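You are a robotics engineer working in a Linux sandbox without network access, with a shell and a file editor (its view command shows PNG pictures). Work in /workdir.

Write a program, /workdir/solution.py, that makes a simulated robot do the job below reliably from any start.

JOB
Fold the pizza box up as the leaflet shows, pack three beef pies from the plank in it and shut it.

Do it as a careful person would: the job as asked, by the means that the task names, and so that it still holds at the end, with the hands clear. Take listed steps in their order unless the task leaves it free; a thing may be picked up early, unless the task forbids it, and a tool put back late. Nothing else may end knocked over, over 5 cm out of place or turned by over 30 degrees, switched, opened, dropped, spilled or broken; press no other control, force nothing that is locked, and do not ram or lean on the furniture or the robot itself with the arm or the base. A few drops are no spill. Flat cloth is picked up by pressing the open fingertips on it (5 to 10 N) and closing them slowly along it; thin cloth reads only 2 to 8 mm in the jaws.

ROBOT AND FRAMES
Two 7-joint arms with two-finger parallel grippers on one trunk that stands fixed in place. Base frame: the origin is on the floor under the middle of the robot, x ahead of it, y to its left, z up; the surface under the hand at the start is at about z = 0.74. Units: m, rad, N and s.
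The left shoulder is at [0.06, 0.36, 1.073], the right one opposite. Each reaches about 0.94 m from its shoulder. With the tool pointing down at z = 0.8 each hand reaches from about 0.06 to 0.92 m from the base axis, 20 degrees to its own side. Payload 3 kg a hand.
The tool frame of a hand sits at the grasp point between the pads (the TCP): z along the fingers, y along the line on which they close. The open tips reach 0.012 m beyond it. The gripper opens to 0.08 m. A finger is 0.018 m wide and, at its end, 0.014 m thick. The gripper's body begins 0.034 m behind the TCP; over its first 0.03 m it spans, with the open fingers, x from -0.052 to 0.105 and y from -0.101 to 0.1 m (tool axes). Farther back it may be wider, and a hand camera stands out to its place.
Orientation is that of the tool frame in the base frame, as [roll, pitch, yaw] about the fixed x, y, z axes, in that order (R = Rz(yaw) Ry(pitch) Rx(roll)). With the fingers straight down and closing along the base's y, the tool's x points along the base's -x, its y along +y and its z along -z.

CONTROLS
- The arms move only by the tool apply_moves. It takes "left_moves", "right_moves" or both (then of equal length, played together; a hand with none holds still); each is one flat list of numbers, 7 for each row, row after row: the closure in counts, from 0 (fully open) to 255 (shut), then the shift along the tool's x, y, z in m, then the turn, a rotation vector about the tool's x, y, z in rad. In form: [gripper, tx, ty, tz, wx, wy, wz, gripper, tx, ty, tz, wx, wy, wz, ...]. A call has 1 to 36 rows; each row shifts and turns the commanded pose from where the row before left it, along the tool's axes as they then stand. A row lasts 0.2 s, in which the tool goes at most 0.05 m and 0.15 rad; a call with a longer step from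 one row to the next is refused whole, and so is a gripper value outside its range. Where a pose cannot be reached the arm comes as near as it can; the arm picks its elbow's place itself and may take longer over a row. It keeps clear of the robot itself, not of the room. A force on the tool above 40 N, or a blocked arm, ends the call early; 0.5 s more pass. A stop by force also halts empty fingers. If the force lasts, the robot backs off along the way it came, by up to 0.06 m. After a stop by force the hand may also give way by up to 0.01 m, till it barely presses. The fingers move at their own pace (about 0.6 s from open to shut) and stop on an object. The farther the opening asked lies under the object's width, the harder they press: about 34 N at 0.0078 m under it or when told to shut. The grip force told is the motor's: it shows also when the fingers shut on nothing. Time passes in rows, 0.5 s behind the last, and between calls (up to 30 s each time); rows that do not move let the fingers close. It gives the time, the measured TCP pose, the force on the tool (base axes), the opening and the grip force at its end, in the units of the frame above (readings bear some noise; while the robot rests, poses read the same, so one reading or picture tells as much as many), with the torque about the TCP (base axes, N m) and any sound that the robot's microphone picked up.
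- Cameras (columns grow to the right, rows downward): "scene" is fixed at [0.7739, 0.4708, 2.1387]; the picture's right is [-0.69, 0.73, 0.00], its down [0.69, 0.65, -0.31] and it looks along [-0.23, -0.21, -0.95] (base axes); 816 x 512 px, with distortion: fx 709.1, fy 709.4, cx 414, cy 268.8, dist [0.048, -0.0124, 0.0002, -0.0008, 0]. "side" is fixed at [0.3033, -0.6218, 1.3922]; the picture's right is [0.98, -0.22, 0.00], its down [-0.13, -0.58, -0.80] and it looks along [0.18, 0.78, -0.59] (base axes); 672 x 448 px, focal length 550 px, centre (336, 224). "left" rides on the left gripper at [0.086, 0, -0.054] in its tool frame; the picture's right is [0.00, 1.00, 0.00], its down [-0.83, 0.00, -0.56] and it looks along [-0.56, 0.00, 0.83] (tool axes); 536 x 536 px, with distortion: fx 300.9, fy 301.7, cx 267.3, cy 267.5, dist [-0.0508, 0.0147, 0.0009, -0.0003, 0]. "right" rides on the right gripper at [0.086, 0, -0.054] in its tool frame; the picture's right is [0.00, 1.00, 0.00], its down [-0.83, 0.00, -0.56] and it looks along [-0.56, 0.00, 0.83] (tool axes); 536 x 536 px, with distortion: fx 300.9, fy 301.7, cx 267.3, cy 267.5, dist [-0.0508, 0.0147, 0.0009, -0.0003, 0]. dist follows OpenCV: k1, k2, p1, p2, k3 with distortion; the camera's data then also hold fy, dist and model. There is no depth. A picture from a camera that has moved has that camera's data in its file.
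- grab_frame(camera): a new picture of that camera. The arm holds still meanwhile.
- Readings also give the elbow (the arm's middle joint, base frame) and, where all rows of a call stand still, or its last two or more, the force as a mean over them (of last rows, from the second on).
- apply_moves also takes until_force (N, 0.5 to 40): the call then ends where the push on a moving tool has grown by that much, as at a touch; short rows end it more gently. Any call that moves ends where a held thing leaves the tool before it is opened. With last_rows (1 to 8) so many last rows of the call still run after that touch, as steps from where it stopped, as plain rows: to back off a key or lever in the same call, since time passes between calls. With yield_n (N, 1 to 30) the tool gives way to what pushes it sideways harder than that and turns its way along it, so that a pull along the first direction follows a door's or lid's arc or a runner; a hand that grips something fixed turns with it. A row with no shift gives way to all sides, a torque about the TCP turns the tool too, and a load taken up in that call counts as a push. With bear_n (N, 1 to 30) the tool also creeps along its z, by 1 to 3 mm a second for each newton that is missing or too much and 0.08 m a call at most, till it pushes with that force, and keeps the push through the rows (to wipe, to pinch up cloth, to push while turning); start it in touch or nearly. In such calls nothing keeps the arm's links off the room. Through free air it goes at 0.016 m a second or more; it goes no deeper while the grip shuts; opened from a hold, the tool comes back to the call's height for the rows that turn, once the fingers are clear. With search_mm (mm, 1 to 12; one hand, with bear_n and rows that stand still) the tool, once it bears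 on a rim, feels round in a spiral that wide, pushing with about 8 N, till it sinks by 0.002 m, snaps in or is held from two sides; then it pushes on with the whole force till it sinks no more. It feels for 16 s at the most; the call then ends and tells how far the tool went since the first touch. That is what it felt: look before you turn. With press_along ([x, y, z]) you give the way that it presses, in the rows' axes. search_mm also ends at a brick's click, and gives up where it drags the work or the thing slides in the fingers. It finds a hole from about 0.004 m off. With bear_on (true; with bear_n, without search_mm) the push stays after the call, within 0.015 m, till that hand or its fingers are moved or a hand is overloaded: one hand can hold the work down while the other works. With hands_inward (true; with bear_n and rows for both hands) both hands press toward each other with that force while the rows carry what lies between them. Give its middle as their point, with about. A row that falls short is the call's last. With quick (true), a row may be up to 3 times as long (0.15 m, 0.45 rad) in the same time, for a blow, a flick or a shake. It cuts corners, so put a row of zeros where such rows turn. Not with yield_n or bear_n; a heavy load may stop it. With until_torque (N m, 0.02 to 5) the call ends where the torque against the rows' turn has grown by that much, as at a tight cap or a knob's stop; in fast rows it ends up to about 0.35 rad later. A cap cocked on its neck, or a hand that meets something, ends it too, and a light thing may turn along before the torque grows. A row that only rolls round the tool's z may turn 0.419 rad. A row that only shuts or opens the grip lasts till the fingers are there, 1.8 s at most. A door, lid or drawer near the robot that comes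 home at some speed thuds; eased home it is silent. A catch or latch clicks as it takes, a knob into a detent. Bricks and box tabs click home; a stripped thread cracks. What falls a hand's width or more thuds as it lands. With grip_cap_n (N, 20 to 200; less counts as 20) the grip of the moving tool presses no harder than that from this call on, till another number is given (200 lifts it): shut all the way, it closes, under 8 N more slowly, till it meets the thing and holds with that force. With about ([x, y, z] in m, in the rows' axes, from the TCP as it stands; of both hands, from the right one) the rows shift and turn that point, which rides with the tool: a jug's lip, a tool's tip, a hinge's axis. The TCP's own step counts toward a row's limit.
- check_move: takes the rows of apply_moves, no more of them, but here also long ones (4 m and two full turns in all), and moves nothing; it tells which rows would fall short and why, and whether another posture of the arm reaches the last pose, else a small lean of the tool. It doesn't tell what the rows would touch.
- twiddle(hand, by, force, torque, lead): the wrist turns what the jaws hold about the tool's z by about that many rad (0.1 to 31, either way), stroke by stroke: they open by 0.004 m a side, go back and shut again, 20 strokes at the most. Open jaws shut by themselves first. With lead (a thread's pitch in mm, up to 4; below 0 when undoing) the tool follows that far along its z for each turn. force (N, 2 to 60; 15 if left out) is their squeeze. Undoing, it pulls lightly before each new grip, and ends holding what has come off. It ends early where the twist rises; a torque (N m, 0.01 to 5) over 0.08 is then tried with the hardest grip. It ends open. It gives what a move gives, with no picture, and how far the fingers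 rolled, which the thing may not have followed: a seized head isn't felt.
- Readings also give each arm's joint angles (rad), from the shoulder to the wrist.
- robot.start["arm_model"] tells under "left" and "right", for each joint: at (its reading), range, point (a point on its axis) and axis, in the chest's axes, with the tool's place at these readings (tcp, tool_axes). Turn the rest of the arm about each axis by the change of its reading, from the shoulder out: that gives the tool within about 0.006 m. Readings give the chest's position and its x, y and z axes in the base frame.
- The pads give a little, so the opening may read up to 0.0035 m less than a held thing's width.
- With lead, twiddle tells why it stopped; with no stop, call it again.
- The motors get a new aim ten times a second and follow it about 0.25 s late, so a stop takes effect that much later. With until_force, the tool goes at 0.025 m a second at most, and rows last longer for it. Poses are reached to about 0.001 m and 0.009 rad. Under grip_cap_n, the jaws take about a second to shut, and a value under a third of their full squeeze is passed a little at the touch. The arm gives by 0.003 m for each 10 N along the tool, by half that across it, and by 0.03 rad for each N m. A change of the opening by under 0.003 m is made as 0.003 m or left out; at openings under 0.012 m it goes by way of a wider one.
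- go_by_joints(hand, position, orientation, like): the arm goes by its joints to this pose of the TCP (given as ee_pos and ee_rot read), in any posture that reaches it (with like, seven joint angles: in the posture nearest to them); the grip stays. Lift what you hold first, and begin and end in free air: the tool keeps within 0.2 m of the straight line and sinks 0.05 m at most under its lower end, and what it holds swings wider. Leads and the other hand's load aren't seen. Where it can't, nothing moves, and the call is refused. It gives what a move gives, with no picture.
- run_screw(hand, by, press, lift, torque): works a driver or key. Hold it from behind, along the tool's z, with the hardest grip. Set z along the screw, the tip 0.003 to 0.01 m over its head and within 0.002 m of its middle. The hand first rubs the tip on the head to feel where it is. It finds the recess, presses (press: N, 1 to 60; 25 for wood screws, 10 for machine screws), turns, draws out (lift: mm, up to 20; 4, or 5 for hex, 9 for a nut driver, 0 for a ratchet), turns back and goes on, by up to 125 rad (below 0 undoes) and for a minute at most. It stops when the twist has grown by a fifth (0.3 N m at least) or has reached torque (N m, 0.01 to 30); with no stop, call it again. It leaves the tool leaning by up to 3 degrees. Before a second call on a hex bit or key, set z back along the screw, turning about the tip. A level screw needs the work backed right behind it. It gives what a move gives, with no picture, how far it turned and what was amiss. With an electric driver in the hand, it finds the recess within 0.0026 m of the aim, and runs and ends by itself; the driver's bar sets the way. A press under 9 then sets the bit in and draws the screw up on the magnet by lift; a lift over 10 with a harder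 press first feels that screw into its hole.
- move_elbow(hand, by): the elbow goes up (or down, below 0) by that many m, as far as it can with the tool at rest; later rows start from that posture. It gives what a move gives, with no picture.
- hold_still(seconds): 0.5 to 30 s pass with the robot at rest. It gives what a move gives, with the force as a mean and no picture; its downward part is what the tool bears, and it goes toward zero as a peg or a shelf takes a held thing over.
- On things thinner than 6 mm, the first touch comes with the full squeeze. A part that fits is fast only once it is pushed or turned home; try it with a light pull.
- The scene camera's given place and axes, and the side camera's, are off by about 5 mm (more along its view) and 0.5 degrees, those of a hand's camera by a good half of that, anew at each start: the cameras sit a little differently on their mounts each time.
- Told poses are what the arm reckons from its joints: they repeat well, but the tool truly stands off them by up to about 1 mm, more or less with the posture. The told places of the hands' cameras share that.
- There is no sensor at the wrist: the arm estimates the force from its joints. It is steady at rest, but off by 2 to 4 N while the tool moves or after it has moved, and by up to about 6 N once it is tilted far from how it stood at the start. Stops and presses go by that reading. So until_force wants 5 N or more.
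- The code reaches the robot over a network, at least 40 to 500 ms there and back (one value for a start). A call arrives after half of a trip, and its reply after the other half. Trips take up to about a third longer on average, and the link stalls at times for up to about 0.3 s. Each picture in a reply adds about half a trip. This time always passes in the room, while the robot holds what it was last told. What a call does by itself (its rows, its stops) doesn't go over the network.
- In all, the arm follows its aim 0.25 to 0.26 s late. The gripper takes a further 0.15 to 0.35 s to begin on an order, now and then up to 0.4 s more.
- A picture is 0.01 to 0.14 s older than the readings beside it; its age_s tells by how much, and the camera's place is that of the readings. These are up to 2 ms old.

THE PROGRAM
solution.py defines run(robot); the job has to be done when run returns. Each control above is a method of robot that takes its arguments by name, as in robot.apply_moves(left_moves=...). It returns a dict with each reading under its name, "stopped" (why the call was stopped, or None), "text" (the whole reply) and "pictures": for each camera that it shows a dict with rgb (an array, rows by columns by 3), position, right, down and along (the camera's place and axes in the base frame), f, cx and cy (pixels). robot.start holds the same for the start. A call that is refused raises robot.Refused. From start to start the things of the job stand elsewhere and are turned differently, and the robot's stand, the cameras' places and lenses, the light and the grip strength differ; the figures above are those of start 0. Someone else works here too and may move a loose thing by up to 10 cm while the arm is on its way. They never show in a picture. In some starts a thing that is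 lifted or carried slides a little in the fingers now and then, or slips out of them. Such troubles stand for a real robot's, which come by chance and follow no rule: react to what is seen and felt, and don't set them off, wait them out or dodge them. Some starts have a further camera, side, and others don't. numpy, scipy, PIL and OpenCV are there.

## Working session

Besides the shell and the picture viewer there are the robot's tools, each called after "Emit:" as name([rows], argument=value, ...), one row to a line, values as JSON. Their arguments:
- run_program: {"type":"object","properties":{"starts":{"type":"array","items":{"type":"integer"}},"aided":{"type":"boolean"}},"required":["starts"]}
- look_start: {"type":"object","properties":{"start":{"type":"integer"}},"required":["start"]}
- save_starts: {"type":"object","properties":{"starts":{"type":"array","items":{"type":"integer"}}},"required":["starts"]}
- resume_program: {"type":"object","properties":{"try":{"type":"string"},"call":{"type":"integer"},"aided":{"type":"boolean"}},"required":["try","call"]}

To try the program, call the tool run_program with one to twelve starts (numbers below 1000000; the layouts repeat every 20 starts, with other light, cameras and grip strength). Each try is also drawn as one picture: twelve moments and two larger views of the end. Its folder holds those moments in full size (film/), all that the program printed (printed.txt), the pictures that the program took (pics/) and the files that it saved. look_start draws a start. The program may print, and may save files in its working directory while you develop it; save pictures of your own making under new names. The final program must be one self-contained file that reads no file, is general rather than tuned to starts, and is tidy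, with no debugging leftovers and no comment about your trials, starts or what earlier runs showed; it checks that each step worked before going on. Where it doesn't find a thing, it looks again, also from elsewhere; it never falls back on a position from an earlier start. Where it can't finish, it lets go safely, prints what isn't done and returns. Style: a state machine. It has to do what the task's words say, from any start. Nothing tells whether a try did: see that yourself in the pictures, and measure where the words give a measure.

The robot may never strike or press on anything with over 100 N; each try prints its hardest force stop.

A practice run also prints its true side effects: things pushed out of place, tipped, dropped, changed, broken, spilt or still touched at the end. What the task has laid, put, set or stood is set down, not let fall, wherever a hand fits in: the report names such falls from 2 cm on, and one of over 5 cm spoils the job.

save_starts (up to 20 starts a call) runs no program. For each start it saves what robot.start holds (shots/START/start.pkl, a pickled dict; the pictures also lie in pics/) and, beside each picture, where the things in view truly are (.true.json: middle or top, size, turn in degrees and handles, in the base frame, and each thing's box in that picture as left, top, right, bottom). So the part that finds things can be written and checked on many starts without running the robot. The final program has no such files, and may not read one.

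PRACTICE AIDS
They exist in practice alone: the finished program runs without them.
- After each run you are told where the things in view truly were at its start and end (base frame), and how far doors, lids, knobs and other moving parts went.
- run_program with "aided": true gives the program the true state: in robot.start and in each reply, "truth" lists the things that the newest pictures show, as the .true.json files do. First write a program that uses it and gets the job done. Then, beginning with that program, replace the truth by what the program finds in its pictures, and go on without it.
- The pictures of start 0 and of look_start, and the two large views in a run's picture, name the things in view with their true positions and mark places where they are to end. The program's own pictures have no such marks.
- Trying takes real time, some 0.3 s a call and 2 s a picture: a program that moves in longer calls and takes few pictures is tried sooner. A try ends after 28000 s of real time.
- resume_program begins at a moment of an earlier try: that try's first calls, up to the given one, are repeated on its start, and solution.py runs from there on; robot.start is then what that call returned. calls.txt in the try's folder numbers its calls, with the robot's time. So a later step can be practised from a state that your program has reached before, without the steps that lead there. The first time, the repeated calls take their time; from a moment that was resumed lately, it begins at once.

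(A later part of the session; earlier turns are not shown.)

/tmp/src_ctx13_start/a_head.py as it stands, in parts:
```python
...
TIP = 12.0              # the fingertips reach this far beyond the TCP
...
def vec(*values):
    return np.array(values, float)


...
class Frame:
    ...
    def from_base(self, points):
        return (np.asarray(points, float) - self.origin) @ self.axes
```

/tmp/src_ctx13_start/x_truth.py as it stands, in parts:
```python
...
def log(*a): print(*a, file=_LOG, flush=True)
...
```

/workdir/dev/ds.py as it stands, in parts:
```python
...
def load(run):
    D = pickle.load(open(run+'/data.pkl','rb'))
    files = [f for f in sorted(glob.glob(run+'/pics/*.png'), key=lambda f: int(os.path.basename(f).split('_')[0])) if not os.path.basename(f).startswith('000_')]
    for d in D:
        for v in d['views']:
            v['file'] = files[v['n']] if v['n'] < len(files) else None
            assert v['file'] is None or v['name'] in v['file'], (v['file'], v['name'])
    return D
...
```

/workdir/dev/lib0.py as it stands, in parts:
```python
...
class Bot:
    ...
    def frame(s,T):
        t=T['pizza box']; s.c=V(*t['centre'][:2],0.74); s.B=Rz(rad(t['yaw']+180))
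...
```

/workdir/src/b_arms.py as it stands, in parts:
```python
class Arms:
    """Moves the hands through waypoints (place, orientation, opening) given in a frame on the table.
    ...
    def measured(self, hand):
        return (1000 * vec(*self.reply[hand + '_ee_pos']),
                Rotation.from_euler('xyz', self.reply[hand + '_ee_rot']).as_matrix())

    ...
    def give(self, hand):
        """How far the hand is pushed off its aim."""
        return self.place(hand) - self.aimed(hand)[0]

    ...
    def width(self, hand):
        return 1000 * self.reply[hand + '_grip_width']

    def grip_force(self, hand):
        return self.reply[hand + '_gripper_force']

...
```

```bash
cd /workdir; cat src/f_job.py; cat src/x_truth.py
```

```text
def both(name, angle):
    return {f'{side} {name}': angle for side in SIDE.values()}


class Job:
    """The state machine. Every state acts, then looks; what is seen decides which state comes next."""

    STEPS = {'find': 'finding the box', 'place': 'sliding the card within reach',
             'start_side': 'lifting the side walls', 'sides': 'folding the side walls',
             'back_ears': 'folding the back ears', 'front_ears': 'folding the front ears',
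             'front': 'raising the front wall', 'roll': 'rolling the front wall over', 'tabs': 'seating the tabs',
             'drag': 'sliding the tray back within reach', 'start_wing': 'lifting the wings',
             'wings': 'folding the wings', 'flap': 'folding the flap', 'lid_off_table': 'lifting the lid',
             'lid_up': 'raising the back wall', 'find_pies': 'finding the pies', 'pack': 'packing the pies',
             'shut': 'shutting the lid', 'press': 'pressing the lid home'}
    TRIES = {'find': 8, 'start_side': 8, 'start_wing': 8, 'find_pies': 10, 'pack': 10}
    SPRUNG_BACK = {'front': 53, 'top': 52, 'inner': 56}
    USUAL = {'sides': both('side', 78), 'back_ears': both('back ear', 91), 'front_ears': both('front ear', 91),
             'front': {'front': 37, 'top': 3, 'inner': 34}, 'roll': SPRUNG_BACK, 'tabs': SPRUNG_BACK,
             'wings': both('wing', 44),
             'flap': {'flap': 102}, 'lid_off_table': {'back': 12, 'lid': -2},
             'lid_up': {'back': 34, 'lid': 7}, 'shut': {'back': 90, 'lid': 75, **both('wing', 87)},
             'press': {'lid': 89}}      # the angles at which a step tends to leave the creases that it works on
    LOCKED = {'front': 89.6, 'top': 80.5, 'inner': 99, **both('side', 88.7), **both('front ear', 89.6)}
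    SURVEYS = ((480, 40), (600, 120), (440, -120), (600, -120))
    PIE_SURVEYS = ((90, 360, 260, 0), (150, 380, 300, 50), (-20, 220, 260, 0), (230, 250, 260, 0))
    SLOTS = ((-42, 30), (42, 30), (0, -28))

    def __init__(self, robot):
        self.arms, self.eyes = Arms(robot), Eyes(robot)
        self.folder = Folder(self.arms)
        self.mishaps = Trouble, robot.Refused
        self.tries = dict.fromkeys(self.STEPS, 0)
        self.box = Box(np.zeros(len(COORDINATES)))
        self.usual = {}
        self.calibrated = False
        self.work_x = None
        self.clicks_before_roll = None
        self.pies = []

    def run(self):
        state = 'find'
        while state != 'done':
            if self.tries[state] >= self.TRIES.get(state, 5):
                print(f'Not finished: {self.STEPS[state]} did not succeed, and the steps after it are not done.')
                return
            self.tries[state] += 1
            self.usual = self.USUAL.get(state, self.usual)
            self.attempt(state, getattr(self, state))
            state = self.next_state() if self.calibrated and self.attempt(state, self.look) else 'find'
        print('The box is folded, packed and shut.')

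    def attempt(self, state, action):
        try:
            action()
            return True
        except self.mishaps as mishap:
            print(f'While {self.STEPS[state]}: {mishap}')
            self.let_go()
            return False

    def let_go(self):
        arms = self.arms
        away = [self.folder.fall_out] if self.folder.in_line() else [
            partial(arms.rise, hand, 150) for hand in sorted(HANDS, key=lambda hand: -arms.place(hand)[2])]
        for step in [arms.back_out] + away:
            try:
                step()
            except self.mishaps as mishap:
                print(f'While letting go: {mishap}')

    def next_state(self):
        angle = self.box.angle

        def all_over(least, ending):
            return all(value >= least for name, value in angle.items() if name.endswith(ending))

        if self.loose_tabs():
            if angle['front'] > 82 and self.clicks_before_roll is not None:
                return 'tabs'
            if max(angle['far side'], angle['near side']) < 10 and not self.in_place(12, 3):
                return 'place'
            if not all_over(60 if all_over(40, 'back ear') else 68, 'side'):
                return 'sides' if all_over(11, 'side') else 'start_side'
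            if not all_over(80, 'back ear'):
                return 'back_ears'
            if not all_over(80, 'front ear'):
                return 'front_ears'
            return 'front' if angle['front'] < 28 else 'roll'
        if angle['lid'] > 65 and angle['back'] > 80 and all_over(70, 'wing'):
            return 'done' if angle['lid'] > 86.5 else 'press'
        if angle['back'] + angle['lid'] < 75 and self.tries['drag'] < 3 and not self.in_place(40, 10):
            return 'drag'
        if angle['back'] + angle['lid'] < 5.5:
            if not all_over(35, 'wing'):
                return 'wings' if all_over(11, 'wing') else 'start_wing'
            return 'flap' if angle['flap'] < 92 else 'lid_off_table'
        if angle['back'] < 26:
            return 'lid_up'
        return 'shut' if len(self.packed()) >= 3 else 'pack' if self.loose_pies() else 'find_pies'

    def view(self, left, right):
        """Pictures from both hands, each at (u, v, height, yaw), tipped so that its camera looks well down."""
        arms, ways = self.arms, {}
        for hand, (u, v, height, yaw) in zip(HANDS, (left, right)):
            here = arms.aimed(hand)[0]
            lifted = vec(*here[:2], max(here[2], height - 50 if here[1] < 260 else 110))     # far left, the elbow must stay in
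            ways[hand] = [(lifted,), ((lifted + (u, v, height)) / 2, tool((arms.yaw(hand) + yaw) / 2)),
                          (vec(u, v, height), tool(yaw, (20 * cos(yaw), 20 * sin(yaw))), 80)]
        try:
            arms.fly(ways)
        except OutOfReach:
            pass        # a picture from nearly there serves as well
        arms.lift_elbows()
        return [self.eyes.picture(hand) for hand in HANDS]

    def take_box(self, box):
        self.box, self.arms.frame = box, box.frame

    def look(self):
        """Bring what is known of the box and the pies up to date; if the box has shifted, look again from over it."""
        for _ in range(3):
            z = 270 if max(self.box.angle['back'], self.usual.get('back', 0)) > 25 else 200
            views = self.view((70, 20, z, -85), (70, -280, z, -60)) + self.view((0, 70, z, -10), (0, -220, z, 10))
            box = self.eyes.track(self.box, views, self.usual, {} if self.loose_tabs() else self.LOCKED)
            if box is None:
                raise Trouble('the box is not to be seen')
            shift = np.abs((box.state - self.box.state)[:3] * (1, 1, 4)).max()
            self.take_box(box)
            if shift < 25:
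                break
        self.usual = {}
        for hand in HANDS:
            self.arms.untwist(hand)
        if box.angle['back'] + box.angle['lid'] < 75:
            self.pies = self.eyes.pies(views[::2], self.pies)

    def find(self):
        """Search from high up, each time from somewhere else; the first views of the card also gauge the cameras."""
        self.arms.frame = Frame(*self.SURVEYS[(self.tries['find'] - 1) // 2 % len(self.SURVEYS)], 0)
        views = self.view((50, 160, 280, -10), (50, -160, 280, 10))
        box = self.eyes.search(self.box.having(self.usual), views) or self.eyes.search(self.box, views)
        if box is None:
            raise Trouble('the box is not in view')
        self.take_box(box)
        if not self.calibrated:
            for left, right in (((20, 60, 200, -10), (20, -230, 200, 10)), ((20, 40, 190, -90), (20, -300, 190, -60)),
                                ((40, 120, 180, 50), (20, -220, 190, 90))):
                views += self.view(left, right)
            self.take_box(self.eyes.calibrate(self.box, views))
            self.calibrated = True
            self.pies = self.eyes.pies(views, [])

    def work_place(self):
        """Square to the robot, as near as the table allows, and clear of the pies' plank."""
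        x = self.work_x or 435
        y = min([-20] + [pie[1] - 300 for pie in self.pies if abs(pie[0] - x) < 150])
        return Frame(x, max(y, -50), 0)

    def in_place(self, shift, twist):
        here, goal = self.box.frame, self.work_place()
        return self.work_x and np.abs(here.origin - goal.origin).max() < shift and abs(here.heading) < twist

    def table_reaches(self, x):
        """Feel with a fingertip, beside the card, whether the table's top reaches to x."""
        arms = self.arms
        spots = [vec(x, y, TABLE_Z) for y in (0, 50, -50, 100, -100, 150, -150, -200, -250, -300)]
        free = [spot for spot, (u, v, _) in zip(spots, self.box.frame.from_base(spots)) if abs(u) > 165 or not -390 < v < 225]
        if not free:
            return True
        arms.frame = Frame(x, free[0][1], 0)
        hand, other, away = ('left', 'right', -300) if free[0][1] >= 0 else ('right', 'left', 300)
        try:
            arms.fly({hand: (vec(0, 0, 120), tool(0), 0), other: (vec(130, away, 200), tool(0))})
            arms.fly({hand: [(vec(0, 0, TIP + 10),), (vec(0, 0, TIP + 4),)]})
            arms.move({hand: [(vec(0, 0, TIP - 4),)] * 2}, step=1)
            found = arms.give(hand)[2] > 2
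            arms.rise(hand, 60)
        finally:
            arms.frame = self.box.frame
        return found

    def place(self):
        """Slide the flat card to where both arms can work on it."""
        if self.work_x is None:
            found_x = self.box.frame.origin[0]
            self.work_x = next((x for x in np.arange(np.clip(found_x + 20, 405, 435), 560, 30)
                                if x > found_x - 45 or self.table_reaches(x - 115)), 560)
            self.look()
        self.bring_to_work_place(self.folder.slide)

    def drag(self):
        self.bring_to_work_place(self.folder.drag_tray)

    def bring_to_work_place(self, bring):
        goal = self.work_place()
        bring(goal)
        self.take_box(self.box.having({'x': goal.origin[0], 'y': goal.origin[1], 'heading': goal.heading}))

    def lower_than(self, limit, name):
        """The angles of those of a pair of flaps that stand lower than the limit, by side."""
        return {s: angle for s in SIDE for angle in [self.box.angle[f'{SIDE[s]} {name}']] if angle < limit}

    def start_one(self, name, hinge, depth, v):
        side = max(self.lower_than(11, name))
        self.usual = {f'{SIDE[side]} {name}': 21}
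        self.folder.pinch_up(Crease((side * hinge, v), (side, 0), depth))

    def start_side(self):
        self.start_one('side', SIDE_HINGE, SIDE_DEPTH, 0)

    def sides(self):
        self.folder.fold_sides(self.box.angle)

    def ears(self, end):
        self.folder.fold_ears(end, self.lower_than(80, f'{END[end]} ear'))

    def back_ears(self):
        self.ears(-1)

    def front_ears(self):
        self.ears(1)

    def front(self):
        self.folder.raise_front(self.box.angle)

    def roll(self):
        self.clicks_before_roll = self.arms.clicks
        self.lock_front(partial(self.folder.roll_front, self.box.angle))

    def tabs(self):
        self.lock_front(self.folder.straddle_front)

    def lock_front(self, get_astride):
        try:
            get_astride()
            self.folder.seat_tabs(self.loose_tabs())
        finally:
            self.folder.leave_front()

    def loose_tabs(self):
        return 2 if self.clicks_before_roll is None else max(0, 2 - (self.arms.clicks - self.clicks_before_roll))

    def start_wing(self):
        self.start_one('wing', WING_HINGE, WING_DEPTH, -250)

    def wings(self):
        self.folder.fold_wings(self.lower_than(35, 'wing'))

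    def flap(self):
        self.folder.fold_flap(self.box.angle['flap'])

    def lid_off_table(self):
        self.folder.start_lid(self.box.angle['flap'])

    def lid_up(self):
        self.folder.raise_lid(self.box.angle['back'] + self.box.angle['lid'])

    def packed(self):
        return [pie for pie in map(self.box.frame.from_base, self.pies) if np.abs(pie[:2]).max() < 75]

    def loose_pies(self):
        return [pie for pie in map(self.box.frame.from_base, self.pies) if np.abs(pie[:2]).max() > 110]

    def find_pies(self):
        spot = self.PIE_SURVEYS[(self.tries['find_pies'] - 1) % len(self.PIE_SURVEYS)]
        self.pies = self.eyes.pies(self.view(spot, (20, -230, 280, 10))[:1], self.pies)

    def yaw_for(self, pie):
        """A yaw at which the fingers clear the box and the other pies; far left, the hand's thin side faces the wall."""
        others = [other for other in self.loose_pies() if np.linalg.norm(other - pie) > 30]

        def room(yaw):
            tips = [pie[:2] + side * 45 * tool(yaw)[:2, 1] for side in (1, -1)]
            return min([16] + [np.abs(tip).max() - 100 for tip in tips]
                       + [np.linalg.norm(tip - other[:2]) - PIE_RADIUS for tip in tips for other in others])

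        best = np.interp(self.box.frame.to_base(pie)[1], (330, 430), (0, 90)) - self.box.frame.heading
        return max((best + change for change in (0, -20, 20, -40, -60, -90)), key=room)

    def hover_over_pie(self):
        """Bring the open fingers down to just over the nearest loose pie, following it if it is moved meanwhile."""
        arms, pie, low = self.arms, min(self.loose_pies(), key=lambda p: p[1]), False
        for _ in range(8):
            if low:
                arms.fly({'left': [(vec(*pie[:2], 90),), (pie + 36 * UP,)]})
            else:
                arms.fly({'left': [(vec(*arms.aimed('left')[0][:2], 130),), (vec(*pie[:2], 130), tool(self.yaw_for(pie)), 76)],
                          'right': (vec(0, -290, 280),)})
            pies = self.eyes.pies([self.eyes.picture('left')], self.pies)
            seen = min(map(self.box.frame.from_base, pies), key=lambda p: np.linalg.norm(p - pie), default=pie + 99)
            in_place = np.linalg.norm((seen - pie)[:2]) < (12 if low else 20)
            if low and in_place:
                return pie
            self.pies, low = pies, in_place
            if not self.loose_pies():
                break
            pie = min(self.loose_pies(), key=lambda p: np.linalg.norm(p - pie))
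        raise Trouble('the pie is no longer there')

    def holds_pie(self):
        """The light grip hardly stands out from the reading's noise, so a low reading is taken again."""
        for _ in range(5):
            if self.arms.grip_force('left') > 0.35:
                return True
            self.arms.wait(0.5)
        return False

    def carry(self, pie, slot):
        """Carry the pie low, so that a slip does it no harm; tells whether it has stayed between the fingers."""
        arms = self.arms
        gate = slot + (pie[:2] - slot) * min(1, 185 / np.linalg.norm(pie[:2] - slot))
        try:
            for leg in ([(pie + 14 * UP,), (vec(*pie[:2], 65),)], [(vec(*gate, 65), tool(0))],
                        [(vec(*gate, 80),), (vec(*slot, 80),)], [(vec(*slot, 48),)]):
                arms.fly({'left': leg}, step=30)
                if not self.holds_pie():
                    return False
        except Trouble:
            arms.fly({'left': [(vec(*arms.aimed('left')[0][:2], 80),), (vec(*gate, 80),), (vec(*gate, 32),)]}, step=25)
            raise
        arms.move({'left': [(vec(*slot, 30),), (vec(*slot, 25),), (vec(*slot, CARD + 18),)]}, step=10)
        return True

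    def pack(self):
        arms = self.arms
        slot = vec(*max(self.SLOTS, key=lambda slot: min([58] + [np.linalg.norm(p[:2] - slot) for p in self.packed()])))
        pie = self.hover_over_pie()
        arms.move({'left': (pie + 4 * UP,)}, step=8)
        if arms.give('left')[2] > 2.5:
            raise Trouble('a finger came down on the pie')
        arms.grip('left', 50.5)     # any tighter, and the pie would keep a dent
        arms.wait(2)
        try:
            arrived = self.carry(pie, slot)
        finally:
            arms.grip('left', 64)
        arms.rise('left', 120)
        if not arrived:
            raise Trouble('the pie is not between the fingers')
        self.pies = [p for p in self.pies if np.linalg.norm(p - self.box.frame.to_base(pie)) > 40]

    def shut(self):
        self.folder.shut_lid(self.box.angle)

    def press(self):
        self.folder.press_lid()


def run(robot):
    Job(robot).run()
# ---------------- development only: perception from the truth, logs and data
import pickle
np.set_printoptions(precision=1, suppress=True, linewidth=200)
_LOG = open('log.txt', 'w')
def log(*a): print(*a, file=_LOG, flush=True)
NAMES = {'left side':'far side','right side':'near side','left front ear':'far front ear','right front ear':'near front ear','left back ear':'far back ear','right back ear':'near back ear','front wall':'front','wall top':'top','inner wall':'inner','back wall':'back','lid':'lid','left lid wing':'far wing','right lid wing':'near wing','lid flap':'flap'}
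SHORT = {'far side':'fS','near side':'nS','far front ear':'fFe','near front ear':'nFe','far back ear':'fBe','near back ear':'nBe','far wing':'fW','near wing':'nW'}
def show(angle, prev=None): return ' '.join('%s=%.0f'%(SHORT.get(k,k),v) for k,v in angle.items() if abs(v-(prev or {}).get(k,0))>1.5)
class TBox:
    def __init__(s, frame, angle): s.frame, s.angle = frame, dict(angle)
_ANG = {}
def true_state(things, old=None):
    T = {t['name'].replace('pizza box ',''): t for t in things}
    angle = dict(old.angle) if old else {k: 0.0 for k in NAMES.values()}
    angle.update(_ANG); angle.update({NAMES[k]: t['now'] for k, t in T.items() if k in NAMES})
    _ANG.update(angle)
    if 'pizza box' not in T: return TBox(old.frame if old else None, angle)
    t = T['pizza box']; th = (t['yaw']+360) % 360-180; A = [(0,0)]; P = [t['centre'][:2]]
    ref = {'left side':(91.5,0),'right side':(-91.5,0),'back wall':(0,-96.5),'front wall':(0,96.5)}
    if abs(angle['back']) < 1:
        ref['lid'] = (0,-144.8)
        if abs(angle['lid']) < 1: ref.update({'left lid wing':(87.1,-236.3),'right lid wing':(-87.1,-236.3),'lid flap':(0,-328)})
    for k, q in ref.items():
        if k in T: A.append(q); P.append(T[k]['pivot'][:2])
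    A = np.array(A,float); P = np.array(P)*1000
    if len(A) > 3:
        a = A-A.mean(0); p = P-P.mean(0); th = np.degrees(np.arctan2((a[:,0]*p[:,1]-a[:,1]*p[:,0]).sum(), (a*p).sum()))
    return TBox(Frame(*(P.mean(0)-turn((0,0,th))[:2,:2]@A.mean(0)), th), angle)
def true_pies(things):
    out = []
    for t in things:
        if t['name'] == 'beef pie' and all(np.linalg.norm(vec(*t['centre'])*1000-p) > 10 for p in out): out.append(vec(*t['centre'])*1000)
    return out
DATA = []; _NOW = [0]
_Eyes = Eyes; _STEP = ['']
class Eyes(_Eyes):
    n = 0; state = None
    def picture(s, hand):
        r = s.robot.grab_frame(camera=hand); p = r['pictures'][hand]; v = View(hand, p, s.mounts[hand])
        v.raw = dict({k: x for k, x in p.items() if k != 'rgb'}, truth=r.get('truth', []), name=hand, n=s.n); s.n += 1
        return v
    def note(s, tag, views, box, **more):
        things = [t for v in views for t in v.raw['truth']]; old = getattr(s, 'seen', None); line = '%-13s t=%.0f '%(tag, _NOW[0])
        line += 'box %.0f %.0f %.1f '%tuple(box.state[:3])+show(box.angle, old and old.angle) if box else 'NOT SEEN'
        d = dict(tag=tag, views=[v.raw for v in views], seen=box and box.state, mounts={h: m.copy() for h, m in s.mounts.items()}, **more)
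        if things:
            st = s.state = true_state(things, s.state)
            if st.frame: d.update(pose=(*st.frame.origin[:2], st.frame.heading), angle=dict(st.angle), pies=true_pies(things))
            if box and st.frame:
                e = box.state[:3]-d['pose']; bad = ['%s=%.0f'%(SHORT.get(k,k), a) for k, a in st.angle.items() if abs(a-box.angle[k]) > (2 if k == 'lid' else 9 if 'ear' in k else 5.5)]
                if bad or np.abs(e*(1,1,3)).max() > 2.2: line += ' !TRUE %s '%e+' '.join(bad)
        s.seen = box or old; DATA.append(d); pickle.dump(DATA, open('data.pkl', 'wb')); log(line)
    def track(s, box, views, usual, fixed):
        new = _Eyes.track(s, box, views, usual, fixed); s.note(_STEP[0], views, new, before=box.state, usual=usual, fixed=fixed); return new
    def calibrate(s, box, views):
        new = _Eyes.calibrate(s, box, views); s.note('calib', views, new); return new
    def search(s, shape, views):
        new = _Eyes.search(s, shape, views)
        if new is None or _NOW[0] > 15: s.note('search', views, new, before=shape.state)
        return new
    def pies(s, views, known):
        out = _Eyes.pies(views, known); T = true_pies([t for v in views for t in v.raw['truth']])
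        if _STEP[0] in ('pack', 'find_pies'): print('   pies', *[p.round(0) for p in out], 'true', *T, file=_TRACE)
        return out
_untwist0 = Arms.untwist
def _untwist(s, hand):
    t, q = s.reply['time'], s.reply[hand+'_joint angles'][2]; _untwist0(s, hand)
    if s.reply['time'] > t: print('   untwist', hand, '%.1f -> %.1f in %.1f s'%(q, s.reply[hand+'_joint angles'][2], s.reply['time']-t), s.reply['stopped'], file=_TRACE)
Arms.untwist = _untwist
_attempt = Job.attempt
def _att(s, state, action):
    _STEP[0] = state; return _attempt(s, state, action)
Job.attempt = _att
def _swivel(s, h):
    d = s.measured(h)[0][:2]-SHOULDER[h]; e = 1000*vec(*s.reply[h+'_elbow'][:2])-SHOULDER[h]
    return (d[0]*e[1]-d[1]*e[0])/np.linalg.norm(d)
_TRACE = open('trace.txt', 'w'); _take0 = Arms._take; _play0 = Arms._play
def _trace(s, hands, mark=''):
    import sys
    _NOW[0] = s.reply['time']; f = sys._getframe(1); names = []
    while f: names.append(f.f_code.co_name); f = f.f_back
    who = '/'.join([n for n in names if n not in ('_trace','_play','move','fly','run','<module>','_run_code','_run_module_code','run_path','_run_module_as_main','<genexpr>')][:2])
    ang = {NAMES[k]: t['now'] for t in s.reply.get('truth', []) for k in [t['name'].replace('pizza box ','')] if k in NAMES}
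    _ANG.update(ang); prev = getattr(s, '_ang', {}); ch = show(ang, prev); s._ang = {**prev, **{k: v for k, v in ang.items() if abs(v-prev.get(k,0)) > 1.5}}
    line = '%s%.0f %s '%(mark, s.reply['time'], who)+' '.join('%s%s e%s F%s w%.1f g%.0f'%(h[0], s.place(h).round(0), s.give(h), (s.frame.axes.T@vec(*s.reply[h+'_contact_force'])).round(0), s.width(h), s.grip_force(h)) for h in hands)+' elb %.0f %.0f y%.0f q3 %.1f %.1f '%(_swivel(s,'left'), _swivel(s,'right'), 1000*s.reply['left_elbow'][1], s.reply['left_joint angles'][2], s.reply['right_joint angles'][2])+ch
    line = line.replace('. ',' ').replace('.]',']').replace('[ ','[').replace('[ ','[').replace('  ',' ').replace('  ',' ')
    print(line, file=_TRACE, flush=True); return line
def _play(s, chains):
    try: _play0(s, chains)
    except Trouble:
        log(_trace(s, chains, 'STOP ')); log('   ', (s.reply['stopped'] or '')[:110], *_extra(s)); raise
    _trace(s, chains)
    if _extra(s): log('  NOTE t=%.0f'%s.reply['time'], *_extra(s))
def _extra(s): return [l[:200] for l in s.reply['text'].split('\n') if l.strip() and not l.startswith(('left_','right_','time','chest','stop','hardest')) and 'joints allow' not in l]
Arms._play = _play
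_let_go0 = Job.let_go
def _let_go(s):
    import sys
    log('  TROUBLE', str(sys.exc_info()[1])[:80]); _let_go0(s); s._troubles = getattr(s, '_troubles', 0)+1
    if s._troubles >= MAX_TROUBLES: raise SystemExit
Job.let_go = _let_go
MAX_TROUBLES = 5
_run0 = run
def run(robot):
    try: _run0(robot)
    except SystemExit: pass
```

```bash
cd /workdir; diff /tmp/src_ctx13_start/e_fold.py src/e_fold.py; diff /tmp/src_ctx13_start/f_job.py src/f_job.py; ls runs | tail -12
```

```text
81,114d80
<     def buckle(self, creases, squeeze, top):
<         """Squeeze the flat card between both hands and lift its edges, so that both flaps start to fold."""
<         arms = self.arms
<         depth = next(iter(creases.values())).depth
< 
<         def finger(hand, out, height):      # leaning in puts the working edge lowest; later it would only crowd the wrists
<             return creases[hand].finger(out, height, creases[hand].tool(0, np.interp(height, (6, 20), (-3, 0))))
< 
<         def through(spots):
<             return {hand: [finger(hand, out, height + level[hand]) for out, height in spots(hand)] for hand in creases}
< 
<         def up_when_pushed(hand):
<             return creases[hand].outward[0]
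< 
<         level = arms.feel_table({hand: finger(hand, depth + 5, 0) + (40,) for hand in creases})
<         arms.move(through(lambda hand: [(depth + 5, self.SKIM + 0.4)] * 2 + [
<             (depth - inward, self.SKIM + rise - up_when_pushed(hand) * offset)
<             for inward, rise, offset in ((-1, 0, 0), (1, 0, 0), (3, 0.2, 0.5), (4, 1.5, 1), (5, 3, 1))]))
<         give = {hand: arms.give(hand) for hand in creases}
<         out = {hand: give[hand] @ crease.outward for hand, crease in creases.items()}
<         mean_out = np.mean(list(out.values()))
<         if not 2.5 < mean_out < 9.5:
<             raise Trouble('the fingers did not meet both edges of the card')
< 
<         def arc(hand):
<             for angle, share in ((5, .75), (7, .9), (10, 1), (10, 1), (13, 1), (13, 1), (17, 1), (21, .95),
<                                  (21, .95), (26, .85), (33, .75), (top, .65)):
<                 scale = share * squeeze / mean_out
<                 radius = depth - 5 + out[hand] * (1 - scale)
<                 yield radius * cos(angle), self.SKIM + radius * sin(angle) - scale * give[hand][2]
<             yield from ((depth * cos(top), depth * sin(top)), (depth * cos(25) + 3, depth * sin(25)), (depth + 8, 12))
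< 
<         arms.move(through(arc))
< 
129a96,119
>     def pinch_up(self, crease):
>         """Start a fold to one side: one finger bears on the card, the other closes on its edge and is tipped up."""
>         arms, sag = self.arms, 2.0      # by which the load on one finger turns the hand back
> 
>         def span(angle, width, squeeze=0, clear=0, height=-10):
>             edge = crease.depth * sin(angle) + 1
>             tilt = np.degrees(np.arcsin((edge - CARD) / (width + FINGER_THICK)))
>             out = crease.depth * cos(angle) + angle / 12 + clear        # the flap lags a little
>             middle = vec(out, edge + height) - width / 2 * vec(cos(tilt), sin(tilt))
>             place = crease.hinge + middle[0] * crease.outward + middle[1] * UP - crease.tool(90, -tilt) @ (0, 0, TIP)
>             return place, crease.tool(90, -tilt - sag), width - squeeze
> 
>         arms.fly({'left': (vec(0, crease.hinge[1] + 260, 170), tool(-45)), 'right': span(0, 80, clear=5, height=120)})
>         arms.fly({'right': [span(0, 80, clear=5, height=height) for height in (10, 4)]})
>         arms.move({'right': [span(0, 80, clear=5)] * 2}, step=2.5)
>         if abs(arms.give('right')[2] - 9.5) > 3:
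>             raise Trouble('the fingertips did not come down astride the crease')
>         sag = np.degrees((arms.aimed('right')[1] - arms.frame.axes.T @ arms.measured('right')[1])[:, 2] @ crease.outward)
>         arms.move({'right': [span(0, 76, clear=1)] * 2 + [span(0, 75, 5, 1)] * 4
>                    + [span(angle, 75 - 3 * (angle // 10), 5, 1) for angle in range(2, 59, 2)]})
>         arms.move({'right': [span(*spot) for spot in ((52, 60), (44, 63), (36, 66), (28, 69), (24, 74, 0, 4), (24, 74, 0, 4),
>                                                       (24, 74, 0, 4, -3), (24, 80, 0, 8, 5))]})
>         arms.rise('right')
> 
149,151d138
<         if min(stands.values()) < 10:
<             self.buckle(creases, 11.7, 40)
<             stands = {hand: max(a, 14) for hand, a in stands.items()}
280a268
>         self.set_top_strip()
282a271,280
>     def set_top_strip(self):
>         """Bear on the double wall with the palm, the fingers loose: under a lasting load the top strip creeps level."""
>         arms = self.arms
>         arms.move({'left': [(vec(0, 86.5, height + TIP), tool(0), 23) for height in (9, 9, 1)]}, step=4)
>         for height in (-2, -4, -5.5):
>             if arms.force('left') < 25:
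>                 arms.move({'left': (vec(0, 86.5, height + TIP),)}, step=1)
>         arms.wait(12)
>         arms.move({'left': (vec(0, 86.5, 13 + TIP),)}, step=8)
> 
287,290c285
<         """Bear on the double wall with the palm and close the fingers on it, until so many tabs have clicked home.
< 
<         The pinch has to stay light: a hard one pushes the tabs past their slots and takes up the palm's force.
<         """
---
>         """Pinch the double wall lightly and press it down with the palm until so many tabs have clicked home."""
297,305c292,313
<         for squeeze in (10, 10, 8):
<             if arms.clicks < goal:      # the tabs drag on the floor; rocking the hand lifts the inner wall past it
<                 arms.move({'left': [astride(13, 22, -5)] * 2 + [astride(13, 14, -5)] * 5
<                            + [astride(13, 14, lean) for lean in (-2, 1, 4, 4, 2, 0, 0)]})
<                 arms.move({'left': [astride(0, 14)] * 2 + [astride(0, squeeze)] * 8}, step=4)
<             if arms.clicks < goal:
<                 arms.move({'left': [astride(-4, squeeze)] * 6})
<         arms.move({'left': [astride(14, opening) for opening in (14, 14, 30, 30, 70, 70, 70)]})
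<         arms.fly({'left': (vec(0, EAR_HINGE, 120),)})
---
>         for again in range(3):
>             if arms.clicks >= goal:
>                 break
>             if again:
>                 arms.move({'left': [astride(13, 8), astride(13, 23), astride(13, 23)]})
>                 self.set_top_strip()
>             # The tabs drag on the floor; rocking the hand lifts the inner wall past it.
>             arms.move({'left': [astride(13, 22, -5)] * 2 + [astride(13, 8, -5)] * 5
>                        + [astride(13, 8, lean) for lean in (-2, 1, 4, 4, 2, 0, 0)]})
>             for height in (3, -1, -5.5):
>                 if arms.clicks < goal and arms.width('left') < 13:
>                     arms.move({'left': [astride(height, 8)] * 3}, step=5)
>             for _ in range(2):
>                 if arms.clicks < goal and arms.width('left') < 13:
>                     arms.wait(3)
> 
>     def leave_front(self):
>         """Open wide before lifting the hand, or the wall would wedge between the fingers and come along."""
>         arms = self.arms
>         u, v, z = arms.aimed('left')[0]
>         arms.move({'left': [(vec(u, v, max(z, 14 + TIP)), None, opening) for opening in (None, 30, 30, 70, 70, 70)]})
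>         arms.fly({'left': (vec(u, v, 120),)})
326,331d333
<     def start_wings(self):
<         sign, v = {'left': -1, 'right': 1}, -245
<         self.line_up(sign, v)
<         self.buckle({hand: Crease((s * WING_HINGE, v), (s, 0), WING_DEPTH) for hand, s in sign.items()}, 13.7, 45)
<         self.fall_out()
< 
333,334c335,340
<         """Fold the wings just upright: their spring against the side walls is what keeps the lid shut."""
<         arms, top, axes = self.arms, 90, tool(90, (0, -6))
---
>         """Fold the wings just upright: their spring against the side walls is what keeps the lid shut.
> 
>         One finger's pad pushes, while the other finger stays clear over the lid. The wing's edge clings to the pad,
>         so the pad rises with it.
>         """
>         arms, top = self.arms, 94
337,340c343
<             crease = Crease((side * WING_HINGE, -292), (side, 0), WING_DEPTH)
< 
<             def pad(out, height):       # one finger's pad pushes; the other finger stays clear over the lid
<                 return crease.hinge + (out - 40) * crease.outward + max(height, 6) * UP - axes @ (0, 0, TIP), axes, 80
---
>             axes = tool(90, (4 * side, -18))
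342,346c345,354
<             height = crease.push_spot(start, 0)[1]
<             arms.fly({'right': [pad(WING_DEPTH + 8, 60), pad(WING_DEPTH + 8, height)]})
<             arms.move({'right': [pad(*crease.push_spot(a, 3)) for a in np.linspace(start + 5, top, 14)]})
<             arms.fly({'right': [pad(*crease.push_spot(a, -3)) for a in np.linspace(top, 35, 5)] + [pad(WING_DEPTH + 8, 60)]})
<         arms.rise('right', 120)
---
>             def pad(angle, lead, above=0):
>                 drop = np.interp(angle, (45, 80), (min(8, WING_DEPTH * sin(start) - 5), 9))
>                 out = WING_DEPTH * cos(angle) + CARD / 2 * sin(angle) - lead
>                 edge = vec(side * (WING_HINGE + out), -292, WING_DEPTH * sin(angle) - drop + above)
>                 return edge - axes @ (0, -side * 40, TIP), axes, 80
> 
>             arms.fly({'right': [pad(start, -9, 55), pad(start, -9)]})
>             arms.move({'right': [pad(start, -3), pad(start, 1)] + [pad(a, 3) for a in np.linspace(start + 2, top, 16)]})
>             arms.fly({'right': [pad(a, -4) for a in np.linspace(top, 35, 5)] + [pad(25, -9, 50)]})
>         arms.fly({'right': (vec(0, -380, 120), tool(90))})
8c8,9
<     STEPS = {'find': 'finding the box', 'place': 'sliding the card within reach', 'sides': 'folding the side walls',
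---
>     STEPS = {'find': 'finding the box', 'place': 'sliding the card within reach',
>              'start_side': 'lifting the side walls', 'sides': 'folding the side walls',
11c12
<              'drag': 'sliding the tray back within reach', 'start_wings': 'lifting the wings',
---
>              'drag': 'sliding the tray back within reach', 'start_wing': 'lifting the wings',
15c16
<     TRIES = {'pack': 10, 'find_pies': 10, 'find': 8}
---
>     TRIES = {'find': 8, 'start_side': 8, 'start_wing': 8, 'find_pies': 10, 'pack': 10}
19c20
<              'start_wings': both('wing', 15), 'wings': both('wing', 44),
---
>              'wings': both('wing', 44),
63c64,65
<         away = [self.folder.fall_out] if self.folder.in_line() else [partial(arms.rise, hand, 150) for hand in HANDS]
---
>         away = [self.folder.fall_out] if self.folder.in_line() else [
>             partial(arms.rise, hand, 150) for hand in sorted(HANDS, key=lambda hand: -arms.place(hand)[2])]
82c84
<                 return 'sides'
---
>                 return 'sides' if all_over(11, 'side') else 'start_side'
94c96
<                 return 'wings' if all_over(9, 'wing') else 'start_wings'
---
>                 return 'wings' if all_over(11, 'wing') else 'start_wing'
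197a200,211
>     def lower_than(self, limit, name):
>         """The angles of those of a pair of flaps that stand lower than the limit, by side."""
>         return {s: angle for s in SIDE for angle in [self.box.angle[f'{SIDE[s]} {name}']] if angle < limit}
> 
>     def start_one(self, name, hinge, depth, v):
>         side = max(self.lower_than(11, name))
>         self.usual = {f'{SIDE[side]} {name}': 21}
>         self.folder.pinch_up(Crease((side * hinge, v), (side, 0), depth))
> 
>     def start_side(self):
>         self.start_one('side', SIDE_HINGE, SIDE_DEPTH, 0)
> 
202c216
<         self.folder.fold_ears(end, [s for s in SIDE if self.box.angle[f'{SIDE[s]} {END[end]} ear'] < 80])
---
>         self.folder.fold_ears(end, self.lower_than(80, f'{END[end]} ear'))
215,216c229
<         self.folder.roll_front(self.box.angle)
<         self.folder.seat_tabs(self.loose_tabs())
---
>         self.lock_front(partial(self.folder.roll_front, self.box.angle))
219,220c232,239
<         self.folder.straddle_front()
<         self.folder.seat_tabs(self.loose_tabs())
---
>         self.lock_front(self.folder.straddle_front)
> 
>     def lock_front(self, get_astride):
>         try:
>             get_astride()
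>             self.folder.seat_tabs(self.loose_tabs())
>         finally:
>             self.folder.leave_front()
225,226c244,245
<     def start_wings(self):
<         self.folder.start_wings()
---
>     def start_wing(self):
>         self.start_one('wing', WING_HINGE, WING_DEPTH, -250)
229,230c248
<         stands = {s: self.box.angle[f'{SIDE[s]} wing'] for s in SIDE}
<         self.folder.fold_wings({s: angle for s, angle in stands.items() if angle < 35})
---
>         self.folder.fold_wings(self.lower_than(35, 'wing'))
109_start30
110_start30
111_start30
112_start30
113_start30
114_start30
115_start20
115_start23
115_start24
115_start26
115_start29
115_start50
```

```bash
cd /workdir; cat dev/rs.py; cat /tmp/x1.py; cat /tmp/stop_flap.py; cat dev/mk2.sh; head -30 runs/115_start20/trace.txt | cut -c1-260; cat runs/115_start20/log.txt | cut -c1-260
```

```text
"""rs.py RUN TAG[:k] [extra.py] : builds solution.py so that it resumes after the k-th look with that tag; prints the call"""
import sys, pickle, re, subprocess, numpy as np
run = '/workdir/runs/'+sys.argv[1]; tag, _, k = sys.argv[2].partition(':')
D = pickle.load(open(run+'/data.pkl','rb')); idx = [i for i, d in enumerate(D) if d['tag'] == tag][int(k or -1)]; d = D[idx]
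grabs = [l for l in open(run+'/calls.txt') if 'grab_frame' in l]; lines = open(run+'/calls.txt').read().splitlines()
call = int(re.match(r'\s*(\d+)', grabs[d['views'][-1]['n']]).group(1))
while 'grab_frame' in [l for l in lines if re.match(r'\s*%d\b'%call, l)][0]: call -= 1
pies = [list(p) for p in D[0]['pies']] if D[0].get('pies') else []
locked = d['angle']['front'] > 85 and d['angle']['inner'] > 90
src = '''
def _find(self):
    self.take_box(Box(%r)); self.eyes.mounts = {h: np.array(m) for h, m in %r.items()}; self.calibrated = True
    self.clicks_before_roll = %r; self.work_x = %r; self.pies = [np.array(p) for p in %r]; Job.find = _find0
_find0 = Job.find; Job.find = _find
''' % ([float(x) for x in d['seen']], {h: [float(x) for x in m] for h, m in d['mounts'].items()}, -2 if locked else None, float(d['seen'][0]), [[float(x) for x in p] for p in pies])
open('/tmp/rs_extra.py','w').write(src + (open(sys.argv[3]).read() if len(sys.argv) > 3 else ''))
subprocess.run(['/workdir/dev/mk2.sh','/tmp/rs_extra.py']); print('call', call, np.round(d['seen']))
_move0 = Arms.move
def _slow(s, ways, **k):
    import sys
    if sys._getframe(1).f_code.co_name != 'pinch_up' or len(ways['right']) < 20: return _move0(s, ways, **k)
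    W = ways['right']
    for i in [0] + list(range(6, len(W), 3)):
        _move0(s, {'right': W[i:i + (3 if i else 6)]}, **k)
        T = {t['name'].replace('pizza box ', ''): t for t in s.robot.grab_frame(camera='scene')['truth']}
        p, R = s.measured('right'); w = s.width('right'); tips = [s.frame.from_base(p + R @ (0, y, TIP))[[0, 2]] for y in (w / 2, -w / 2)]
        log(i, 'tips', *tips, 'give', s.give('right'), 'F', vec(*s.reply['right_contact_force']).round(), 'w %.1f/%.0f g%.0f' % (w, s.opening['right'], s.grip_force('right')), 'nW', T['right lid wing']['now'], 'hinge', s.frame.from_base(1000 * vec(*T['right lid wing']['pivot']))[[0, 2]])
    raise SystemExit
Arms.move = _slow
def _stop(self): raise SystemExit
Job.flap = _stop
#!/bin/bash
# dev build: the program plus logs; "final" builds the program alone
cd /workdir; python - "$1" <<'PY'
import sys
parts = [open('src/%s.py' % n).read().strip('\n') for n in 'a_head b_arms c_model d_eyes e_fold f_job'.split()]
if sys.argv[1] != 'final': parts += [open('src/x_truth.py').read()] + ([open(sys.argv[1]).read()] if sys.argv[1] else [])
open('solution.py', 'w').write('\n\n\n'.join(parts) + '\n')
PY
python -m py_compile solution.py
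3 view/find l[50 162 281] e[0.1 2.3 1.1] F[-0 0 -0] w80.1 g0 r[50 -160 280] e[-0.2 0.3 0 ] F[0 0 0] w80.1 g0 elb 0 -3 y324 q3 -0.1 -0.0 
11 view/find l[19 58 199] e[-0.7 -2 -1 ] F[-1 2 2] w80.1 g0 r[21 -230 200] e[0.6 -0.2 0.1] F[1 0 0] w80.1 g0 elb 6 -3 y343 q3 -0.1 0.0 
16 view/find l[20 41 190] e[0.3 0.8 0.1] F[2 1 2] w80.1 g0 r[20 -300 190] e[-0.4 -0.2 0.5] F[-1 2 1] w80.1 g0 elb -6 -7 y326 q3 0.0 -0.1 
22 view/find l[39 120 180] e[-0.8 -0.3 -0.2] F[-2 1 -1] w80.1 g0 r[21 -220 190] e[0.9 0.5 0.3] F[1 -0 1] w80.1 g0 elb 13 6 y369 q3 -0.2 0.1 
28 view/look l[70 20 200] e[0.4 0.1 -0.2] F[1 0 1] w80.1 g0 r[70 -281 200] e[0.2 -1.2 0 ] F[0 1 1] w80.1 g0 elb -8 -8 y313 q3 0.0 -0.1 
33 view/look l[-0 70 200] e[-0.1 -0.5 0 ] F[1 1 -0] w80.1 g0 r[-0 -220 200] e[-0.4 -0.2 -0.1] F[1 -1 -0] w80.1 g0 elb 4 -4 y348 q3 -0.0 0.0 
38 view/look l[71 20 200] e[0.6 0.4 0.5] F[1 0 2] w80.1 g0 r[70 -279 200] e[-0.2 0.8 0.2] F[1 1 0] w80.1 g0 elb -7 -6 y314 q3 0.0 -0.1 
42 view/look l[-0 70 200] e[-0.4 -0.2 -0.3] F[-1 1 1] w80.1 g0 r[-0 -220 200] e[-0.2 -0.3 0 ] F[1 1 0] w80.1 g0 elb 4 -3 y348 q3 -0.0 0.0 
47 slide/bring_to_work_place l[104 174 16] e[-0.2 0.5 -0.4] F[-0 1 1] w0.0 g28 r[-73 -368 18] e[-0.6 -0 0.1] F[1 -0 0] w35.7 g0 elb -16 20 y337 q3 -0.1 -0.1 
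49 slide/bring_to_work_place l[104 174 13] e[-0.1 0.3 0.3] F[0 1 1] w0.0 g28 r[-72 -368 14] e[0.4 0 0.1] F[1 0 0] w35.7 g0 elb -16 20 y337 q3 -0.1 -0.1 
50 slide/bring_to_work_place l[97 167 13] e[-0.4 0.6 -0.3] F[-0 3 4] w0.0 g27 r[-66 -360 16] e[-0 -0.6 0.2] F[-2 -4 1] w36.0 g1 elb -17 19 y332 q3 -0.1 -0.1 
52 slide/bring_to_work_place l[98 157 14] e[0.4 0.9 0 ] F[1 6 1] w0.0 g28 r[-78 -367 15] e[-0.2 -0 -0 ] F[-0 -2 -1] w36.0 g1 elb -19 21 y326 q3 -0.1 -0.1 
54 slide/bring_to_work_place l[98 125 14] e[0.3 0.6 0.5] F[2 5 -0] w0.0 g28 r[-111 -386 15] e[-0.3 0.1 -0.4] F[-0 -2 1] w36.0 g1 elb -19 23 y312 q3 -0.1 -0.1 
56 slide/bring_to_work_place l[99 92 13] e[0.9 0.7 -0.3] F[1 4 2] w0.0 g28 r[-144 -404 16] e[-0.4 0.4 0.5] F[0 -4 0] w36.0 g1 elb -17 25 y300 q3 -0.1 -0.2 
58 slide/bring_to_work_place l[98 58 14] e[1 0.4 0 ] F[2 3 -0] w0.0 g28 r[-176 -421 15] e[-0.4 0.1 -0.7] F[-1 -2 2] w36.0 g0 elb -17 29 y287 q3 -0.1 -0.2 
60 slide/bring_to_work_place l[97 24 14] e[1.2 0.3 0 ] F[0 4 0] w0.0 g28 r[-208 -436 16] e[-0.9 0.5 0.5] F[-0 -3 1] w36.0 g1 elb -15 30 y275 q3 -0.1 -0.3 
62 slide/bring_to_work_place l[95 -11 14] e[1.3 -0.2 0.1] F[2 2 -0] w0.0 g28 r[-240 -450 15] e[-1.2 0.4 -0.3] F[-1 -1 -1] w36.0 g0 elb -14 35 y262 q3 -0.1 -0.3 
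64 slide/bring_to_work_place l[94 -37 13] e[1.7 0 -0.3] F[1 2 -0] w0.0 g28 r[-262 -459 16] e[-0.4 0.4 0.2] F[-1 -1 -1] w36.0 g1 elb -12 37 y253 q3 -0.1 -0.4 
66 slide/bring_to_work_place l[102 -34 64] e[0.9 -0.2 0 ] F[0 1 -0] w0.0 g28 r[-271 -464 66] e[-0.7 0.7 0.5] F[1 -0 -0] w35.7 g0 elb -11 7 y270 q3 -0.1 -0.4 
70 view/look l[71 21 200] e[0.9 0.8 -0.3] F[1 0 1] w79.8 g0 r[70 -280 200] e[0.5 0 0.1] F[-0 1 -0] w79.4 g0 elb 1 -8 y240 q3 0.1 -0.3 
75 view/look l[0 69 200] e[0.2 -1.1 -0.2] F[1 0 2] w79.8 g0 r[ 1 -220 200] e[1.1 0 -0.2] F[1 -1 1] w79.4 g0 elb 12 -5 y285 q3 0.1 -0.2 
80 pinch_up/start_one l[-1 260 171] e[-0.5 0.1 0.6] F[-1 1 -0] w79.8 g0 r[105 -1 133] e[0.3 -0.5 -0.8] F[1 -1 1] w79.4 g0 elb 4 0 y354 q3 -0.1 -0.0 
81 pinch_up/start_one r[104 -0 18] e[-0.6 -0.2 0.1] F[0 1 0] w79.4 g0 elb 4 4 y354 q3 -0.1 -0.0 
84 pinch_up/start_one r[104 0 14] e[-0 0.3 10.5] F[-6 -4 22] w80.1 g2 elb 4 -1 y354 q3 -0.1 0.0 
91 pinch_up/start_one r[91 1 33] e[0.7 1.5 7.4] F[3 -1 13] w52.8 g0 elb 4 148 y354 q3 -0.1 -0.7 
STOP 93 pinch_up/start_one r[101 2 32] e[0 0 0] F[0 -2 3] w68.6 g0 elb 4 84 y353 q3 -0.1 -0.4 
94 back_out/let_go r[104 2 23] e[2.1 1.8 8.7] F[1 -1 22] w72.8 g0 elb 4 32 y354 q3 -0.1 -0.2 
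96 rise/let_go l[0 260 185] e[0.6 0.3 0.3] F[-1 1 -0] w79.8 g0 elb 5 31 y358 q3 -0.1 -0.2 
98 rise/let_go r[101 -0 139] e[-3.4 -2.2 -10.8] F[0 0 -1] w73.8 g0 elb 5 23 y358 q3 -0.1 -0.2 
103 view/look l[68 19 199] e[-1.8 -0.5 -0.7] F[-0 1 1] w79.8 g0 r[69 -280 200] e[-0.9 0.3 -0.1] F[-1 1 -0] w79.8 g0 elb -3 -9 y238 q3 0.1 -0.5 
calib         t=22 box 433 145 22.7 
find          t=33 box 433 145 22.7 
place         t=42 box 433 146 22.7 
place         t=75 box 437 -18 -0.5 
STOP 93 pinch_up/start_one r[101 2 32] e[0 0 0] F[0 -2 3] w68.6 g0 elb 4 84 y353 q3 -0.1 -0.4 
    stopped in row 4 (right hand): the force on the tool passed its limit at 40 N (the readings are from after the
  TROUBLE stopped in row 4 (right hand): the force on the tool passed its limit at 40 N (t
start_side    t=107 box 436 -18 -0.7 
STOP 127 pinch_up/start_one r[100 1 33] e[0 0 0] F[0 -1 2] w68.9 g0 elb 5 64 y354 q3 -0.1 -0.4 
    stopped in row 4 (right hand): the force on the tool passed its limit at 40 N (the readings are from after the
  TROUBLE stopped in row 4 (right hand): the force on the tool passed its limit at 40 N (t
start_side    t=142 box 434 -17 -0.6 
STOP 160 pinch_up/start_one r[101 2 32] e[0 0 0] F[-1 -2 6] w68.9 g0 elb 7 81 y357 q3 -0.1 -0.4 
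    stopped in row 4 (right hand): the force on the tool passed its limit at 40 N (the readings are from after the
  TROUBLE stopped in row 4 (right hand): the force on the tool passed its limit at 40 N (t
start_side    t=175 box 435 -17 -0.8 
start_side    t=207 box 437 -16 -1.0 
STOP 228 pinch_up/start_one r[98 1 35] e[0 0 0] F[1 -2 5] w65.8 g0 elb 12 115 y361 q3 -0.2 -0.6 
    stopped in row 3 (right hand): the force on the tool passed its limit at 40 N (the readings are from after the
  TROUBLE stopped in row 3 (right hand): the force on the tool passed its limit at 40 N (t
start_side    t=242 box 436 -17 -1.1 inner=-0
STOP 254 pinch_up/start_one r[104 0 15] e[0 0 0] F[-0 1 -0] w73.8 g0 elb 12 -36 y361 q3 -0.2 0.2 
    stopped in row 3 (right hand): the force on the tool passed its limit at 40 N (the readings are from after the
  TROUBLE stopped in row 3 (right hand): the force on the tool passed its limit at 40 N (t
STOP 259 back_out/let_go r[106 2 15] e[0 0 0] F[-1 0 3] w75.6 g1 elb 12 -36 y361 q3 -0.2 0.2 
    stopped in row 16 (right hand): the force on the tool passed its limit at 40 N (the readings are from after th
```

```bash
cd /workdir; cat > /tmp/x1.py <<'EOF'
_move0 = Arms.move
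def _slow(s, ways, **k):
    import sys
    if sys._getframe(1).f_code.co_name != 'pinch_up' or len(ways.get('right', ())) < 20: return _move0(s, ways, **k)
    W = ways['right']
    for i in [0, 2] + list(range(6, len(W), 3)):
        _move0(s, {'right': W[i:i + (2 if i == 0 else 4 if i == 2 else 3)]}, **k)
        T = {t['name'].replace('pizza box ', ''): t for t in s.robot.grab_frame(camera='scene')['truth']}
        p, R = s.measured('right'); w = s.width('right'); tips = [s.frame.from_base(p + R @ (0, y, TIP))[[0, 2]] for y in (w / 2, -w / 2)]
        log(i, 'tips', *tips, 'give', s.give('right'), 'F', vec(*s.reply['right_contact_force']).round(), 'w %.1f/%.0f g%.0f' % (w, s.opening['right'], s.grip_force('right')), 'fS', T['left side']['now'], 'hinge', s.frame.from_base(1000 * vec(*T['left side']['pivot']))[[0, 2]], 'q', vec(*s.reply['right_joint angles']).round(2).tolist())
    raise SystemExit
Arms.move = _slow
EOF
python dev/rs.py 115_start20 place:1 /tmp/x1.py; python - <<'EOF'
import pickle
d=pickle.load(open('/workdir/shots/0/start.pkl','rb'))
for j in d['arm_model']['right']['joints'] if isinstance(d['arm_model']['right'],dict) and 'joints' in d['arm_model']['right'] else [d['arm_model']['right']]: print(j)
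EOF
```

```text
call 39 [437. -18.  -1.  -1.   1.   0.  -1.   1.   2.  -0.   2.  -1.  -2.   0.
   1.  -0.  -1.]
{'at': [0.71768, 0.37874, 0.05323, 1.79263, -0.02443, 0.97197, 0.77981], 'range': [[-2.86234, 2.86234], [-1.72788, 1.72788], [-2.86234, 2.86234], [0.10472, 3.03687], [-2.86234, 2.86234], [-0.57596, 3.12414], [-3.64774, 2.07694]], 'point': [[0.06, -0.36, 0.0], [0.06, -0.36, 0.0], [0.148, -0.2832, 0.2936], [0.2028, -0.2295, 0.2631], [0.4625, 0.0249, 0.1144], [0.4625, 0.0249, 0.1144], [0.5249, 0.0867, 0.0073]], 'axis': [[0.0, 0.0, 1.0], [-0.6576, 0.7534, 0.0], [0.2786, 0.2432, 0.9291], [-0.6939, 0.7198, 0.0197], [0.5864, 0.5808, -0.5647], [-0.704, 0.7102, -0.0005], [-0.0005, -0.0012, -1.0]], 'slides': [False, False, False, False, False, False, False], 'tcp': [0.5248, 0.0866, -0.0927], 'tool_axes': [[-1.0, -0.0011, 0.0005], [-0.0011, 1.0, -0.0012], [-0.0005, -0.0012, -1.0]]}
```

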